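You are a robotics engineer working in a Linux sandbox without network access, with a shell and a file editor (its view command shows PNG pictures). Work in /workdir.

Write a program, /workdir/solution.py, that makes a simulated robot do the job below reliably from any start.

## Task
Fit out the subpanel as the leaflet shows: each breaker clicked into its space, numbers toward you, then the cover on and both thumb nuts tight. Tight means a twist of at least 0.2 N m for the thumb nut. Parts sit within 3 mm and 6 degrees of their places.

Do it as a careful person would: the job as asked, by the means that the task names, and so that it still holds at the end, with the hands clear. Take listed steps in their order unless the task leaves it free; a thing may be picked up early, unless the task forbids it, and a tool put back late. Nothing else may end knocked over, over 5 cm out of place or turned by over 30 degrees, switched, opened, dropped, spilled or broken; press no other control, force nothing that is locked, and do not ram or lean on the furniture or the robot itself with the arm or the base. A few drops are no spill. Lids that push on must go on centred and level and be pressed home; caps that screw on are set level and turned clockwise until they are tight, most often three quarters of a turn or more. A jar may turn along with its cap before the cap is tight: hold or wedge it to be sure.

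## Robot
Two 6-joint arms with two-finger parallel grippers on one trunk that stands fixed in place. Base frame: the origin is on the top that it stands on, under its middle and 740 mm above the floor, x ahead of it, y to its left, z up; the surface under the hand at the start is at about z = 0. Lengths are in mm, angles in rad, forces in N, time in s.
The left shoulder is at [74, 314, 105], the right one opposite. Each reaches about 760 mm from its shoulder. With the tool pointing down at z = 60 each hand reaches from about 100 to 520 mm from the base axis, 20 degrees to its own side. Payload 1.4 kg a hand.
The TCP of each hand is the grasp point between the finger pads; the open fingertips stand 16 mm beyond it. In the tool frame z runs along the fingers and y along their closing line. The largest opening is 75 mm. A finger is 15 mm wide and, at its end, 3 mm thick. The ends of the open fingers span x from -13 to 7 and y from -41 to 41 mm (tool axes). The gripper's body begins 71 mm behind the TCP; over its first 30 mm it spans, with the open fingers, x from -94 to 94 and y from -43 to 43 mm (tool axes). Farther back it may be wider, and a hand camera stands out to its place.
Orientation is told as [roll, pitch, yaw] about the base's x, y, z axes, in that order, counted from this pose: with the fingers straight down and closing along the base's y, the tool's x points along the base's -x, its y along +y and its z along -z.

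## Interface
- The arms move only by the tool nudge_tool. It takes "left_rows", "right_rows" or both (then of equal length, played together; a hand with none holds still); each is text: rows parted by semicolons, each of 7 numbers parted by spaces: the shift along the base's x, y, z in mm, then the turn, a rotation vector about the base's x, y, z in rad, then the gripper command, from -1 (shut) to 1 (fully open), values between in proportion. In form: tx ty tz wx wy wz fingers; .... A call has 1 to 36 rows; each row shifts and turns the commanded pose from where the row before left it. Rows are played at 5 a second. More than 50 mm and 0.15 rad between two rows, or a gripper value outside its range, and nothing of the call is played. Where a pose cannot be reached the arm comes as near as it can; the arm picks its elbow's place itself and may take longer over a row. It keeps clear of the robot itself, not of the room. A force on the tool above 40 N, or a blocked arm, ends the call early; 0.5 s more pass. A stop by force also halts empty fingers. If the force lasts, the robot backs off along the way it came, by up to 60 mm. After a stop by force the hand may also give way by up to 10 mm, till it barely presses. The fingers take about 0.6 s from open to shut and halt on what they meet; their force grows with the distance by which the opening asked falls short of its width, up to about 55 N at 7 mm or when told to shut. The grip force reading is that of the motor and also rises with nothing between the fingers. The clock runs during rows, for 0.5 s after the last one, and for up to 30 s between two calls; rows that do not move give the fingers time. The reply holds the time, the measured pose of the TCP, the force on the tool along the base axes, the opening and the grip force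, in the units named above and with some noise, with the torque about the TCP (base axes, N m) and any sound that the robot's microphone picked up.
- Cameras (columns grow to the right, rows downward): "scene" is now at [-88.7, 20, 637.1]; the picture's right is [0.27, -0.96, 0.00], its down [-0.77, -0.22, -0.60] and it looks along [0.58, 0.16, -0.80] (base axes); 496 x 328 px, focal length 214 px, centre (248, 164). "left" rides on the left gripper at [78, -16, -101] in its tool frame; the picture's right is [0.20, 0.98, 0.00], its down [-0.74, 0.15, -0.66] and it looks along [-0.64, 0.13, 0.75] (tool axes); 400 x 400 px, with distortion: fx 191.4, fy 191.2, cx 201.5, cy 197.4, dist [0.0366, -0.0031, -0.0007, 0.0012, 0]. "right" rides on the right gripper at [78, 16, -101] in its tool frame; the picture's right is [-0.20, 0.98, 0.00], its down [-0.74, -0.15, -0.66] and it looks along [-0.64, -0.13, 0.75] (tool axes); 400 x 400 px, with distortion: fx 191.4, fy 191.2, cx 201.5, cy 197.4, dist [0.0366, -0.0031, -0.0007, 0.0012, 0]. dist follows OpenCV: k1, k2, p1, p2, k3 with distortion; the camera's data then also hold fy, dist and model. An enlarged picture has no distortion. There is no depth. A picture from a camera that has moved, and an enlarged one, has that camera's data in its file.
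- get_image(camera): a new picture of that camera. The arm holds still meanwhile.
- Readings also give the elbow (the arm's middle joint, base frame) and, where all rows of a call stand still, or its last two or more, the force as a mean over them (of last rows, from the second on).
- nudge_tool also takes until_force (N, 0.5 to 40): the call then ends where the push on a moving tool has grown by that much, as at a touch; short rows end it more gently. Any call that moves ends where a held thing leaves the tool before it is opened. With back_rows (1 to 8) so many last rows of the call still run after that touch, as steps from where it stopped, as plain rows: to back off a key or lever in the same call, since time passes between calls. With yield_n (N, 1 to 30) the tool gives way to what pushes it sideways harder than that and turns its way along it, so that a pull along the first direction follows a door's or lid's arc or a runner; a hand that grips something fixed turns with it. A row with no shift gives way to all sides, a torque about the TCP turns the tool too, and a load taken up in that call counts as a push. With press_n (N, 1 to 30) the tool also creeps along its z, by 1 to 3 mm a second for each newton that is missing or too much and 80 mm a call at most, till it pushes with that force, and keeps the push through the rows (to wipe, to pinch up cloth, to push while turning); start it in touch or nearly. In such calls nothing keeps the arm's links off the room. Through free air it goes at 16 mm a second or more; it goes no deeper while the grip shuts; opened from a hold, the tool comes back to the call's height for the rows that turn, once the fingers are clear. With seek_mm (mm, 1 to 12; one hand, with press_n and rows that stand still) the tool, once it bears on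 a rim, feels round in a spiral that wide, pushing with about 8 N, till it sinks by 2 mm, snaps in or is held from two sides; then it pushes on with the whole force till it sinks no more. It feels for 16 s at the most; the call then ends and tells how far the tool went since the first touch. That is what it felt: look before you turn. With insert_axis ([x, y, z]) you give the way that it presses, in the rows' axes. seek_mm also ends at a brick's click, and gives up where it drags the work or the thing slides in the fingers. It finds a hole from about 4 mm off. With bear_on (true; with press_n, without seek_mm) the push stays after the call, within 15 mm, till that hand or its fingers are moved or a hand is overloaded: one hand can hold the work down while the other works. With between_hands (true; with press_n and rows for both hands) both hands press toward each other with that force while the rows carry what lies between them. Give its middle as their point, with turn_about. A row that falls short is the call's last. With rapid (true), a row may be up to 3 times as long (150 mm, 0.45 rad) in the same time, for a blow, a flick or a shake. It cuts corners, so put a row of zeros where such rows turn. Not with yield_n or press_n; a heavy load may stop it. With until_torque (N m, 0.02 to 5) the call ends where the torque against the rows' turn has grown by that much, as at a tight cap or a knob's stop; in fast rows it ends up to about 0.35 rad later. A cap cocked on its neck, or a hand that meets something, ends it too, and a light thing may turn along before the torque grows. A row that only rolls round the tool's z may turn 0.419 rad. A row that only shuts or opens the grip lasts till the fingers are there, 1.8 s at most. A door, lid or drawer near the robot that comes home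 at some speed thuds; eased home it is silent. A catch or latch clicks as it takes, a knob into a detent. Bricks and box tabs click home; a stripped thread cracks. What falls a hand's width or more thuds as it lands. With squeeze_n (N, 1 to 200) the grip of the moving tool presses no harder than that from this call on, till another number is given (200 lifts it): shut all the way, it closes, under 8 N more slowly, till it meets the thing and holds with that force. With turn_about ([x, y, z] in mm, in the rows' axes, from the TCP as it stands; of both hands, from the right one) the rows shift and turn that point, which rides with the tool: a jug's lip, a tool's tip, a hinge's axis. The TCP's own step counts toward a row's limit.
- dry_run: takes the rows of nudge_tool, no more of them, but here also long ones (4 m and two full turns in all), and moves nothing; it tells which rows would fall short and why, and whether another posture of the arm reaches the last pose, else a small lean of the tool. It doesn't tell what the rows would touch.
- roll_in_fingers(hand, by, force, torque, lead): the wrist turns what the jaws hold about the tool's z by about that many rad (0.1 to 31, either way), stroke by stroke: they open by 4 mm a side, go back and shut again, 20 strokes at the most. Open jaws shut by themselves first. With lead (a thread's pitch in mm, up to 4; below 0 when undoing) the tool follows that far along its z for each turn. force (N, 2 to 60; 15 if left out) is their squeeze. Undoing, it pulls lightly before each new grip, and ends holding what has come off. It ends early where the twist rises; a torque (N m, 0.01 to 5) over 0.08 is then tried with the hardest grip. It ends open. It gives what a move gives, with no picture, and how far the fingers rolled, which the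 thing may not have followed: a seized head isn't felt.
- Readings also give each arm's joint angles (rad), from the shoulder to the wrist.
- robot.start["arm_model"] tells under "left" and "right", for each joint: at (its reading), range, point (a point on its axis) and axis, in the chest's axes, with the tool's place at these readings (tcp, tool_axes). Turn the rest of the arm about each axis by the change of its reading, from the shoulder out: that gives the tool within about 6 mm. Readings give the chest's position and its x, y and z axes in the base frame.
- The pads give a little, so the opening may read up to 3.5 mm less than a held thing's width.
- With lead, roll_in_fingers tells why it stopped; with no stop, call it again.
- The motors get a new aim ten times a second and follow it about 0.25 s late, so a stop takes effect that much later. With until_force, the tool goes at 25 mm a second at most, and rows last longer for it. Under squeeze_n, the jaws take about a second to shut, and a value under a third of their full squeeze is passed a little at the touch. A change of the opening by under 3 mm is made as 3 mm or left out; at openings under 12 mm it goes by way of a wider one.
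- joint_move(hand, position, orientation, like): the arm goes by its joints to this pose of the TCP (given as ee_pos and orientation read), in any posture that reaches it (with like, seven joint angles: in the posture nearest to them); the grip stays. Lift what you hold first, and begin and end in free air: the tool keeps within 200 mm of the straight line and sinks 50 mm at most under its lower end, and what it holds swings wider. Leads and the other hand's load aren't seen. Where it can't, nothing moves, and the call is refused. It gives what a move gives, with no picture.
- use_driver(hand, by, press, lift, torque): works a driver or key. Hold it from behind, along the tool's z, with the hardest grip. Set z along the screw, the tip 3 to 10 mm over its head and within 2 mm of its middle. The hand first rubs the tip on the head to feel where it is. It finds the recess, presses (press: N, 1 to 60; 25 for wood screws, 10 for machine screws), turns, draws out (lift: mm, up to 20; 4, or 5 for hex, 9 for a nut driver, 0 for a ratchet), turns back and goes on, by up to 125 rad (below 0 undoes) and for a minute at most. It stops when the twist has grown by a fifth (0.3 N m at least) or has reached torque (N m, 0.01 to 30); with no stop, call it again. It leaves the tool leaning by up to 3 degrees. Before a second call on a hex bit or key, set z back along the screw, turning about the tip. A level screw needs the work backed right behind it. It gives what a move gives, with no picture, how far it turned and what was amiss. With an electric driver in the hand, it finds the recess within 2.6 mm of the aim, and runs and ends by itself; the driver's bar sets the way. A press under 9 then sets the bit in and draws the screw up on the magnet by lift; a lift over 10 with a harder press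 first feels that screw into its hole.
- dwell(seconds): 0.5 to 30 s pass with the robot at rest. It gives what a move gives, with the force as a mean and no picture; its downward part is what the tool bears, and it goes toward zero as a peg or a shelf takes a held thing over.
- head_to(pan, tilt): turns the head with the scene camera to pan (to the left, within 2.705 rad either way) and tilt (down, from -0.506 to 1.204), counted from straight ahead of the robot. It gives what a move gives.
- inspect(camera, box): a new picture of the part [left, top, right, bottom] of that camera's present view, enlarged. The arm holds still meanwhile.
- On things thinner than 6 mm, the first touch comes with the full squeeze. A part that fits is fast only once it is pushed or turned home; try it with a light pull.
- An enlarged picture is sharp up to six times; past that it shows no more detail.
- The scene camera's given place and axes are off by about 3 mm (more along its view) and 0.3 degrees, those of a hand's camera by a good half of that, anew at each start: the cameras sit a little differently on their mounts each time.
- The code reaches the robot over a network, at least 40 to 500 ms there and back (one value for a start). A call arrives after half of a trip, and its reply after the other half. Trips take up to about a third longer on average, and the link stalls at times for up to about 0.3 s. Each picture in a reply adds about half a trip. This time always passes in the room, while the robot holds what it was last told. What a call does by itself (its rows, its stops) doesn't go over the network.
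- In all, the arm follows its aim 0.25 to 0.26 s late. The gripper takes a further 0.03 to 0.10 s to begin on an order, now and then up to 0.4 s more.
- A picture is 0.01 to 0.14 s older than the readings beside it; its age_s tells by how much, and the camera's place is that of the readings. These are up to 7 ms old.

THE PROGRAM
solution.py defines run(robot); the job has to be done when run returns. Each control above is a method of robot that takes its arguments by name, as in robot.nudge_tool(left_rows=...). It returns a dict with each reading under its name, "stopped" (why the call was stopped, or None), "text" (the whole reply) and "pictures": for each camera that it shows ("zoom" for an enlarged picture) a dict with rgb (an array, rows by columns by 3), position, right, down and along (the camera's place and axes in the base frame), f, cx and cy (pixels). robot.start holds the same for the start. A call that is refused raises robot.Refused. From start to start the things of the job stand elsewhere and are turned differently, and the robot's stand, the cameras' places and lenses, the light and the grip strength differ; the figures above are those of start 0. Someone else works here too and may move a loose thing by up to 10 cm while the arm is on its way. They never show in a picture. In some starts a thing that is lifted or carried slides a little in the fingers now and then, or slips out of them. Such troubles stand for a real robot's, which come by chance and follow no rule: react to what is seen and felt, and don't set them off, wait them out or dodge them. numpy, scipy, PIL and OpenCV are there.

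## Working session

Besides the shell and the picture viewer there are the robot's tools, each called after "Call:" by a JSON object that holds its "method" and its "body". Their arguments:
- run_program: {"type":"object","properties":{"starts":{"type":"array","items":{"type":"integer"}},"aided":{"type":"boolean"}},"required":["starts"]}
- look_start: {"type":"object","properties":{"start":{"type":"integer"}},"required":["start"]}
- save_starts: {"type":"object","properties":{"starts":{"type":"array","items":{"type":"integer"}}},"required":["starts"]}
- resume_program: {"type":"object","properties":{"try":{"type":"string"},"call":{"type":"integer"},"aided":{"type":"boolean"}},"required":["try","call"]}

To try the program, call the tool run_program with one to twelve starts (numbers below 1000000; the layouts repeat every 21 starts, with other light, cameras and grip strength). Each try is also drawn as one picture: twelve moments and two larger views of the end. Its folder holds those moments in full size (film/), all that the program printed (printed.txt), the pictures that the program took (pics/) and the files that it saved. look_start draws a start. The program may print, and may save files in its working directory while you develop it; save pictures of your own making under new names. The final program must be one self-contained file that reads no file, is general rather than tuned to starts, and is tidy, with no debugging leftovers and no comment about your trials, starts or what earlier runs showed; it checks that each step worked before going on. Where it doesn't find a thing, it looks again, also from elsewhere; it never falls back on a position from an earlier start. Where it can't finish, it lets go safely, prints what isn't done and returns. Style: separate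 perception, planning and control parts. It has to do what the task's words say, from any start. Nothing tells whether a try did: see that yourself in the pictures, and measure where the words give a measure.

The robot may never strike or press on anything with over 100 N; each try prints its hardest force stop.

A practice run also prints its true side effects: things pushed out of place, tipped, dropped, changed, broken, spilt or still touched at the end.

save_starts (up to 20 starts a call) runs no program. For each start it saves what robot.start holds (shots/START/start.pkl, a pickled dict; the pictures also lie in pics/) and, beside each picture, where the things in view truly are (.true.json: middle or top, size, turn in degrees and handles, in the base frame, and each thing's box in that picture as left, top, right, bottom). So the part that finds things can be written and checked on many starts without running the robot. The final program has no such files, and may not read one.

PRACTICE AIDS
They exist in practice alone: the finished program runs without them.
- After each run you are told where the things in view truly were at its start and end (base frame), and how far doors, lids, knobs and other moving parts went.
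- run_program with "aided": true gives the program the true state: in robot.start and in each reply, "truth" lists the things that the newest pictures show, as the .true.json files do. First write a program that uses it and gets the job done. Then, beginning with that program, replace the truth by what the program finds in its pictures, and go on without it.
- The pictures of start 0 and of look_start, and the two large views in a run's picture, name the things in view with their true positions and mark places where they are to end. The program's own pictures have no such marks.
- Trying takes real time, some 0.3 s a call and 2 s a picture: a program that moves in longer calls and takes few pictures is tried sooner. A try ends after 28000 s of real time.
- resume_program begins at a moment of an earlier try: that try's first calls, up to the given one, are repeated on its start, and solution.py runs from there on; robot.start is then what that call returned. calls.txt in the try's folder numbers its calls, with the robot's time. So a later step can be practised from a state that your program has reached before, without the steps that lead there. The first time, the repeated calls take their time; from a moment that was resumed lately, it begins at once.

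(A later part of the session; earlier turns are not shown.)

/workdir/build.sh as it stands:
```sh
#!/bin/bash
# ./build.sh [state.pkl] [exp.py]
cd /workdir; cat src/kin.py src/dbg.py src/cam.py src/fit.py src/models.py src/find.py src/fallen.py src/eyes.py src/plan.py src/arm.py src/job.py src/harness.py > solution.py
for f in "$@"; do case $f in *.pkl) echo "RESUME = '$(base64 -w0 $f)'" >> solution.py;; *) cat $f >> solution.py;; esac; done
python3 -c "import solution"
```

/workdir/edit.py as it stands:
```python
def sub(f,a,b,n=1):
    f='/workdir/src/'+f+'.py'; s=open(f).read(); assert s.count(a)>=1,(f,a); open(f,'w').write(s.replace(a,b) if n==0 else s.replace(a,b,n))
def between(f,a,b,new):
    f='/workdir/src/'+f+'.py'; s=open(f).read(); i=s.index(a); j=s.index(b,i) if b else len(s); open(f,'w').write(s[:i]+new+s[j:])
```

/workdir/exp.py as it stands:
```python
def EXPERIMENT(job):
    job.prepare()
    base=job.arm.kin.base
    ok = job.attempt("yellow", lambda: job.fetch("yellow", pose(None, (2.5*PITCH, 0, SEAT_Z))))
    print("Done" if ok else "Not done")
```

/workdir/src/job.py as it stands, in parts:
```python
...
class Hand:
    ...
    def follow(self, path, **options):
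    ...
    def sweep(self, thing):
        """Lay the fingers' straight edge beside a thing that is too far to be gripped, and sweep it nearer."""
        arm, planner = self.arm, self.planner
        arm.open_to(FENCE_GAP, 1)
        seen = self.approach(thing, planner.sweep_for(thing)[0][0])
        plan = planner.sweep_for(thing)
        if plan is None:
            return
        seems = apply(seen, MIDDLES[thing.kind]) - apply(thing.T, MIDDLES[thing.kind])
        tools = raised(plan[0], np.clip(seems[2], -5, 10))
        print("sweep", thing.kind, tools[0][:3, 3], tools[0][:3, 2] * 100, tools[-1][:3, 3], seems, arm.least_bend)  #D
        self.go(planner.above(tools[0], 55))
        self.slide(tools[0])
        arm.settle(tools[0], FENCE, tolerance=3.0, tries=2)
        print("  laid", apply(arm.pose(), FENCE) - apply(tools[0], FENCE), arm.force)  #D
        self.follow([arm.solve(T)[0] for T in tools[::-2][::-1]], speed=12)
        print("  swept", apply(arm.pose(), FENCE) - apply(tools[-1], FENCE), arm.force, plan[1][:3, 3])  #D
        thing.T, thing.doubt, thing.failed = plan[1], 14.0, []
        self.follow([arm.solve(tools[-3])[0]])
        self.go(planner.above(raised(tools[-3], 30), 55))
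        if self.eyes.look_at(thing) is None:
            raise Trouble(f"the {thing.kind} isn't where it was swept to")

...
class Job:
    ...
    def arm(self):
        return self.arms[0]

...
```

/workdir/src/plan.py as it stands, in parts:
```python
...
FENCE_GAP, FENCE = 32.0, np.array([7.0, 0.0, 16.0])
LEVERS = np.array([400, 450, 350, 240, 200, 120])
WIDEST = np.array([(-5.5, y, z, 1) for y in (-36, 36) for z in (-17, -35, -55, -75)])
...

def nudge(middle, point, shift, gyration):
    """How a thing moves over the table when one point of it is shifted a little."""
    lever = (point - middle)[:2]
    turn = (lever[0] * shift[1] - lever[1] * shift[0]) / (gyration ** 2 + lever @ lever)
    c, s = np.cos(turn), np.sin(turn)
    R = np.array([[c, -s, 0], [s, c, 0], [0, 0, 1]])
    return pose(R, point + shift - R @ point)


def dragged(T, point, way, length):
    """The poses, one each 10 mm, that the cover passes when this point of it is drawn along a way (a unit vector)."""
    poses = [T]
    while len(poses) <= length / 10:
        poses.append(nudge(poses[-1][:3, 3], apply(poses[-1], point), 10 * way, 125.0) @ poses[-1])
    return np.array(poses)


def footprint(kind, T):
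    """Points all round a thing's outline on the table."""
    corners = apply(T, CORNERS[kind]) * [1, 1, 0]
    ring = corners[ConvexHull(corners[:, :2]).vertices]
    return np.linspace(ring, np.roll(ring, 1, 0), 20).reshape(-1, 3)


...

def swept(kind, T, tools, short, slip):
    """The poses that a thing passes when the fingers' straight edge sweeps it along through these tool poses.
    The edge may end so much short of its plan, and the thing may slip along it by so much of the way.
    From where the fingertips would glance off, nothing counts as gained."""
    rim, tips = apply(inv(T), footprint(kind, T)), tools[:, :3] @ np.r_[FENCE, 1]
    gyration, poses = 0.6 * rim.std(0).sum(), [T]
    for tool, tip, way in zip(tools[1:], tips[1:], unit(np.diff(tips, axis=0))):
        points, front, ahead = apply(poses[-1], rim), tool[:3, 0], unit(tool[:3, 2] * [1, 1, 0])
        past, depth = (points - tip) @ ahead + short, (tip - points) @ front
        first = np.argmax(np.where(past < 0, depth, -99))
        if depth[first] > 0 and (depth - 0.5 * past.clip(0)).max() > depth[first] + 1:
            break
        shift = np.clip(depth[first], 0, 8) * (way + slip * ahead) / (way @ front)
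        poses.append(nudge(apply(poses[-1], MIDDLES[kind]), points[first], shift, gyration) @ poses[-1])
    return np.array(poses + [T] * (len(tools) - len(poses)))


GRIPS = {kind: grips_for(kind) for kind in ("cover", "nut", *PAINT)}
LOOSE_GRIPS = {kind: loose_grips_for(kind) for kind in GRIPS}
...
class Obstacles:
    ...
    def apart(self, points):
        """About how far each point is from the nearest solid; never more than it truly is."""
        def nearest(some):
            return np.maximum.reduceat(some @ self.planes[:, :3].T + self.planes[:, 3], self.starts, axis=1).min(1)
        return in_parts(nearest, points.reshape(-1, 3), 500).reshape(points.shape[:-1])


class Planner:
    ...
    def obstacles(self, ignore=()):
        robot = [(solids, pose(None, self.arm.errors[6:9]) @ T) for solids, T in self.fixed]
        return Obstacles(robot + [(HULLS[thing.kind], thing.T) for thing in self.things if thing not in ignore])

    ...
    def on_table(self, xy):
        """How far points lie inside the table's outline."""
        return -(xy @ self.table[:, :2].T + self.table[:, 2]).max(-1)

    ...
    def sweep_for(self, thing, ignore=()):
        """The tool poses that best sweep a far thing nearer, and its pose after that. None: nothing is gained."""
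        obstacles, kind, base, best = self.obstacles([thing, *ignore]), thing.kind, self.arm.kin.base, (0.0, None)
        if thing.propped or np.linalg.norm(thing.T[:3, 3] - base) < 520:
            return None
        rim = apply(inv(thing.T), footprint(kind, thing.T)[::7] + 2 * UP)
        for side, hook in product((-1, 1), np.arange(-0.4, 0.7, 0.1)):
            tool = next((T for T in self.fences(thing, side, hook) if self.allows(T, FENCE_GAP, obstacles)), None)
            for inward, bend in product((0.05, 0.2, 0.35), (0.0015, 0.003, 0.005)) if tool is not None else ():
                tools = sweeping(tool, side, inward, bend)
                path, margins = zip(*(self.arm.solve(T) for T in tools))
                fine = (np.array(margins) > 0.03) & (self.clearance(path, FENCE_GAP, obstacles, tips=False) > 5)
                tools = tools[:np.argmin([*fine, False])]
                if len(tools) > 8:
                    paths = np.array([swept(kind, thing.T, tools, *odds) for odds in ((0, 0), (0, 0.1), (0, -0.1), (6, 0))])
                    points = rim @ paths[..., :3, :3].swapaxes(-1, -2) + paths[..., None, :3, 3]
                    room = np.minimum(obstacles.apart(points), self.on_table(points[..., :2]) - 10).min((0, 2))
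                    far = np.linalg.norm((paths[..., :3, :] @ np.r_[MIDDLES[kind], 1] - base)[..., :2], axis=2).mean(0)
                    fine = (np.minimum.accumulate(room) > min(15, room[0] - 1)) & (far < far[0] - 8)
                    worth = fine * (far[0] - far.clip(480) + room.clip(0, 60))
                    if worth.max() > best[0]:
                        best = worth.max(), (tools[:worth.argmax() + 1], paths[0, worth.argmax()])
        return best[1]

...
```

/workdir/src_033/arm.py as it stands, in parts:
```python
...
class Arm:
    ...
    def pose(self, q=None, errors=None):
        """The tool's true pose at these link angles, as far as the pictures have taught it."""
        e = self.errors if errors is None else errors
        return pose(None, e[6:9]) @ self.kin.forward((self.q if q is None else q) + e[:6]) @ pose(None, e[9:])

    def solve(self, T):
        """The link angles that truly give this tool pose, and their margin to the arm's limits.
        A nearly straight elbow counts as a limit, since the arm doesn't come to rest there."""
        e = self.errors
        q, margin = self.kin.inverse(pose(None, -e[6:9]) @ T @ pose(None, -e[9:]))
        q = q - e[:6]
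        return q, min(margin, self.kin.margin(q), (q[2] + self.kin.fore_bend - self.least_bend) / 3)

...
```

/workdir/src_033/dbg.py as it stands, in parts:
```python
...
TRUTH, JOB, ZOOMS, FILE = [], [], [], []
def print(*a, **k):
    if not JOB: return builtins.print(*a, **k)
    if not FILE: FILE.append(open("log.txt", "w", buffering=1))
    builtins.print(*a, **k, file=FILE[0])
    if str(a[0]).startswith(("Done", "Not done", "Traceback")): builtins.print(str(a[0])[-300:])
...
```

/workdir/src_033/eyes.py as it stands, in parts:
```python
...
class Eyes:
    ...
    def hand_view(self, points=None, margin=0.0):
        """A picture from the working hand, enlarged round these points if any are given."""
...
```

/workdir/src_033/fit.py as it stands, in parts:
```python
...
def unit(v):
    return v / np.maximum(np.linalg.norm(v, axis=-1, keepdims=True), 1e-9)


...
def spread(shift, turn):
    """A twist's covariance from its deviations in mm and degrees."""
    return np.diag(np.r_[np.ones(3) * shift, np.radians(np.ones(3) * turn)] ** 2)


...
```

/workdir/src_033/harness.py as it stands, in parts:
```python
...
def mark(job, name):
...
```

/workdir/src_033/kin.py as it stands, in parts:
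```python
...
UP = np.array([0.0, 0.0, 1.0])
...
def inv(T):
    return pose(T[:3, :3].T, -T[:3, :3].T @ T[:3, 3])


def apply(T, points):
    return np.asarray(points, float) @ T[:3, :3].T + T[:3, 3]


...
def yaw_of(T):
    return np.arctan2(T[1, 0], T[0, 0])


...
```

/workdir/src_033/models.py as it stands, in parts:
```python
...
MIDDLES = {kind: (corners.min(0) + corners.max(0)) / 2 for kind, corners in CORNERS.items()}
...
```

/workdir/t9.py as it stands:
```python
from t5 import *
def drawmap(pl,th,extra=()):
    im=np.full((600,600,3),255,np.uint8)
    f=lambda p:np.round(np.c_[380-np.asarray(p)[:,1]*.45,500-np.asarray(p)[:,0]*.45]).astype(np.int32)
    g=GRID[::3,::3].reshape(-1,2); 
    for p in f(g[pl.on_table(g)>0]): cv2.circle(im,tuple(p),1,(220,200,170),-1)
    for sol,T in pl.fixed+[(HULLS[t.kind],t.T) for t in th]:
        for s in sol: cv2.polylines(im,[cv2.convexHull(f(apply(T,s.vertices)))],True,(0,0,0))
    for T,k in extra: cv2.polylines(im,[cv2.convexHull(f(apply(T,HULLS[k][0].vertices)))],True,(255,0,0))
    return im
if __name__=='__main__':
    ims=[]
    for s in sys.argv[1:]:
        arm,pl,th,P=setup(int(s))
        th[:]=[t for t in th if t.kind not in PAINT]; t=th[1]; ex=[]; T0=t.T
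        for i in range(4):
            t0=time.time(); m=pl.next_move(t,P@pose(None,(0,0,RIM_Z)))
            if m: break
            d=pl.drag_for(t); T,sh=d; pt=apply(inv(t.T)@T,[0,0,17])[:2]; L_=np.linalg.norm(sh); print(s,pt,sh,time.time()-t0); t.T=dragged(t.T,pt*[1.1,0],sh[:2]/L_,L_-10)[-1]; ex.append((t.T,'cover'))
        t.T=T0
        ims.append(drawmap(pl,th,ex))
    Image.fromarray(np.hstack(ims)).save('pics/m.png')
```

```bash
cd /workdir && cat > e.py <<'E'
from edit import *
between('plan','def nudge(','def dragged(','''def nudge(middle, point, shift, gyration, normal=None, friction=None):
    """How a thing moves over the table when a finger shifts one point of it a little.
    A finger that only bears on it, along a normal, slides on it where the friction doesn't suffice."""
    swing = np.cross(UP, point - middle) / gyration
    yields = np.eye(3) + np.outer(swing, swing)
    force = np.linalg.solve(yields, shift)
    if normal is not None:
        along = np.cross(UP, normal)
        force = normal + np.clip(force @ along / max(force @ normal, 1e-9), -friction, friction) * along
        force *= (shift @ normal) / (normal @ yields @ force)
    turn = swing @ force / gyration
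    R = np.array([[np.cos(turn), -np.sin(turn), 0], [np.sin(turn), np.cos(turn), 0], [0, 0, 1]])
    return pose(R, middle + force - R @ middle)


''')
between('plan','def swept(','GRIPS = {kind','''def swept(kind, T, tools, short, friction, spread):
    """The poses that a thing passes when the fingers' straight edge sweeps it along through these tool poses, up to
    where the fingertips would glance off. The edge ends so much short of its plan; the thing's weight lies so far spread."""
    rim, tips = apply(inv(T), footprint(kind, T)), tools[:, :3] @ np.r_[FENCE, 1]
    gyration, poses = spread * np.linalg.norm(rim.std(0)), [T]
    for tool, tip, way in zip(tools[1:], tips[1:], unit(np.diff(tips, axis=0))):
        points, front, ahead = apply(poses[-1], rim), tool[:3, 0], unit(tool[:3, 2] * [1, 1, 0])
        past, depth = (points - tip) @ ahead + short, (tip - points) @ front
        first = np.argmax(np.where(past < 0, depth, -99))
        if depth[first] > 0 and (depth - 0.5 * past.clip(0)).max() > depth[first] + 1:
            break
        shift = np.clip(depth[first], 0, 8) * way / (way @ front)
        poses.append(nudge(apply(poses[-1], MIDDLES[kind]), points[first], shift, gyration, front, friction) @ poses[-1])
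    return poses


''')
between('plan','                if len(tools) > 8:','        return best[1]','''                paths = [swept(kind, thing.T, tools, *odds) for odds in SWEEP_ODDS] if len(tools) else [[thing.T]]
                paths = np.array([path[:min(map(len, paths))] for path in paths])
                points = rim @ paths[..., :3, :3].swapaxes(-1, -2) + paths[..., None, :3, 3]
                room = np.minimum(obstacles.apart(points), self.on_table(points[..., :2]) - 10).min((0, 2))
                radii = np.linalg.norm(points - base, axis=3)
                far = (radii.mean(2) + radii.min(2)).max(0) / 2
                fine = (np.minimum.accumulate(room) > min(15, room[0] - 1)) & (far < far[0] - 5)
                worth = fine * (far[0] - far.clip(470)) * (1 + room.clip(0, 60) / 60)
                if worth.max() > best[0]:
                    best = worth.max(), (tools[:worth.argmax() + 1], paths[0, worth.argmax()])
''')
sub('plan','footprint(kind, thing.T)[::7]','footprint(kind, thing.T)[::3]')
sub('plan','LEVERS = ','SWEEP_ODDS = [(0, 0.4, 1.0), (0, 0.15, 1.3), (0, 0.8, 1.3), (6, 0.8, 0.8), (6, 0.15, 0.8)]\nLEVERS = ')
sub('plan','product((0.05, 0.2, 0.35), (0.0015, 0.003, 0.005))','product((-0.1, 0.05, 0.2, 0.35), (0.0015, 0.003, 0.005))')
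sub('plan','np.arange(-0.4, 0.7, 0.1)','np.arange(-0.3, 0.7, 0.1)')
sub('job','''        self.follow([arm.solve(T)[0] for T in tools[::-2][::-1]], speed=12)
''','''        mark(JOB[0], "sweep")  #D
        for k in range(0, len(tools), 5) if TRUTH else ():  #D
            self.follow([arm.solve(tools[k])[0]], speed=12)  #D
            self.eyes.hand_view()  #D
            print("    at", 5 * k, apply(arm.pose(), FENCE), np.degrees(np.arctan2(*arm.pose()[1::-1, 2])).round(), [(t["centre"], t["yaw"], t["tilt"]) for m, t in TRUTH if m == self.eyes.robot.n and thing.kind in t["name"]], swept(thing.kind, thing.T, tools, *SWEEP_ODDS[0])[k][:2, 3], np.degrees(yaw_of(swept(thing.kind, thing.T, tools, *SWEEP_ODDS[0])[k])).round())  #D
        if TRUTH: self.follow([arm.solve(tools[-1])[0]], speed=12)  #D
        if not TRUTH:  #D
         self.follow([arm.solve(T)[0] for T in tools[::-2][::-1]], speed=12)
''')
E
python3 e.py && ./build.sh exp.py && python3 t24.py
```

```text
4 blue B0.9 0.3 2.9
4 sweep 0.3 [767.3 566.   36.8] [ 90.1  36.3 -23.8] [ 37.4 -92.7  -0. ] [-15.7 -84.7   0. ] r 755.0 2.3
4 sweep 0.3 [781.7 497.3  36.8] [ 94.7  21.7 -23.8] [ 22.3 -97.5  -0. ] [ -2.2 -41.1   0. ] r 746.0 2.7
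4 sweep 0.3 [794.7 398.5  32.5] [ 90.9   7.7 -40.8] [-8.5 99.6 -0. ] [-21.4  50.8   0. ] r 738.0 4.6
4 sweep 0.3 [777.5 503.1  41.3] [ 96.9  13.1 -20.9] [ 13.4 -99.1  -0. ] [-18.7 -75.1   0. ] r 700.0 4.2
4 yellow B1.1 0.3 0.7
19 sweep 0.3 [726.8 602.1  36.8] [ 96.   14.6 -23.8] [ 15.1 -98.9  -0. ] [ -3.4 -37.8   0. ] r 716.0 1.2
19 blue A0.9 0.3 5.6
19 sweep 0.3 [748.4 579.5  41.3] [ 95.5  21.  -20.9] [ 21.5 -97.7  -0. ] [ -42.8 -127.3    0. ] r 657.0 8.4
19 blue A0.3 0.3 0.3
19 yellow B1.6 0.3 0.6
6 blue A0.7 0.3 3.9
6 sweep 0.3 [779.1 507.6  36.8] [ 91.   33.8 -23.8] [-34.8  93.7  -0. ] [-63.5 100.    0. ] r 709.0 5.3
6 sweep 0.3 [679.4 706.   36.8] [ 89.7  37.1 -23.8] [ 38.3 -92.4  -0. ] [   8.2 -205.7    0. ] r 631.0 11.6
6 yellow B1.6 0.3 0.5
```

View /workdir/pics/m.png

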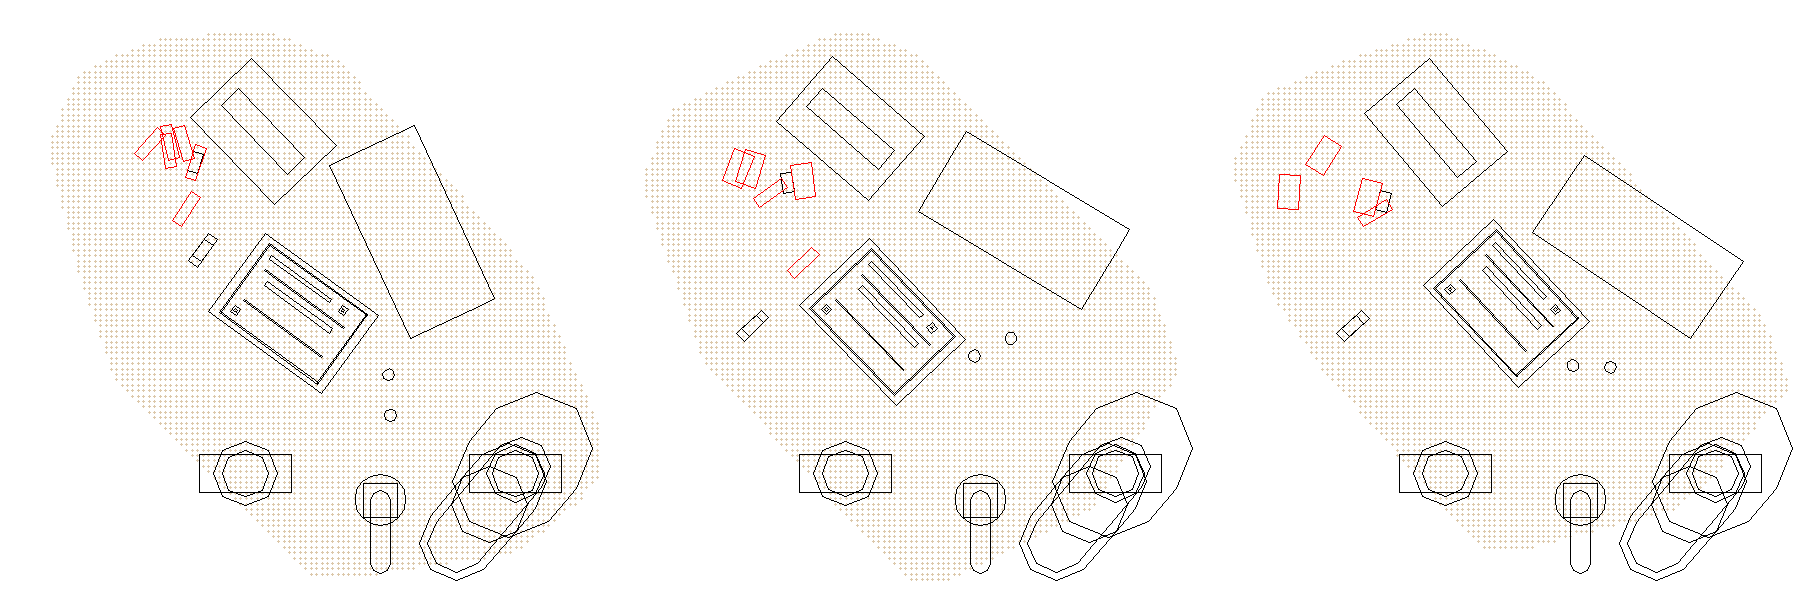

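```bash
cd /workdir; cat exp.py; cat build.sh; wc -l src/*.py
```

```text
def EXPERIMENT(job):
    job.prepare()
    base=job.arm.kin.base
    ok = job.attempt("yellow", lambda: job.fetch("yellow", pose(None, (2.5*PITCH, 0, SEAT_Z))))
    print("Done" if ok else "Not done")
#!/bin/bash
# ./build.sh [state.pkl] [exp.py]
cd /workdir; cat src/kin.py src/dbg.py src/cam.py src/fit.py src/models.py src/find.py src/fallen.py src/eyes.py src/plan.py src/arm.py src/job.py src/harness.py > solution.py
for f in "$@"; do case $f in *.pkl) echo "RESUME = '$(base64 -w0 $f)'" >> solution.py;; *) cat $f >> solution.py;; esac; done
python3 -c "import solution"
   216 src/arm.py
    52 src/cam.py
    26 src/dbg.py
   216 src/eyes.py
   150 src/fallen.py
   186 src/find.py
   275 src/fit.py
    54 src/harness.py
   618 src/job.py
   122 src/kin.py
   122 src/models.py
   539 src/plan.py
  2576 total
```

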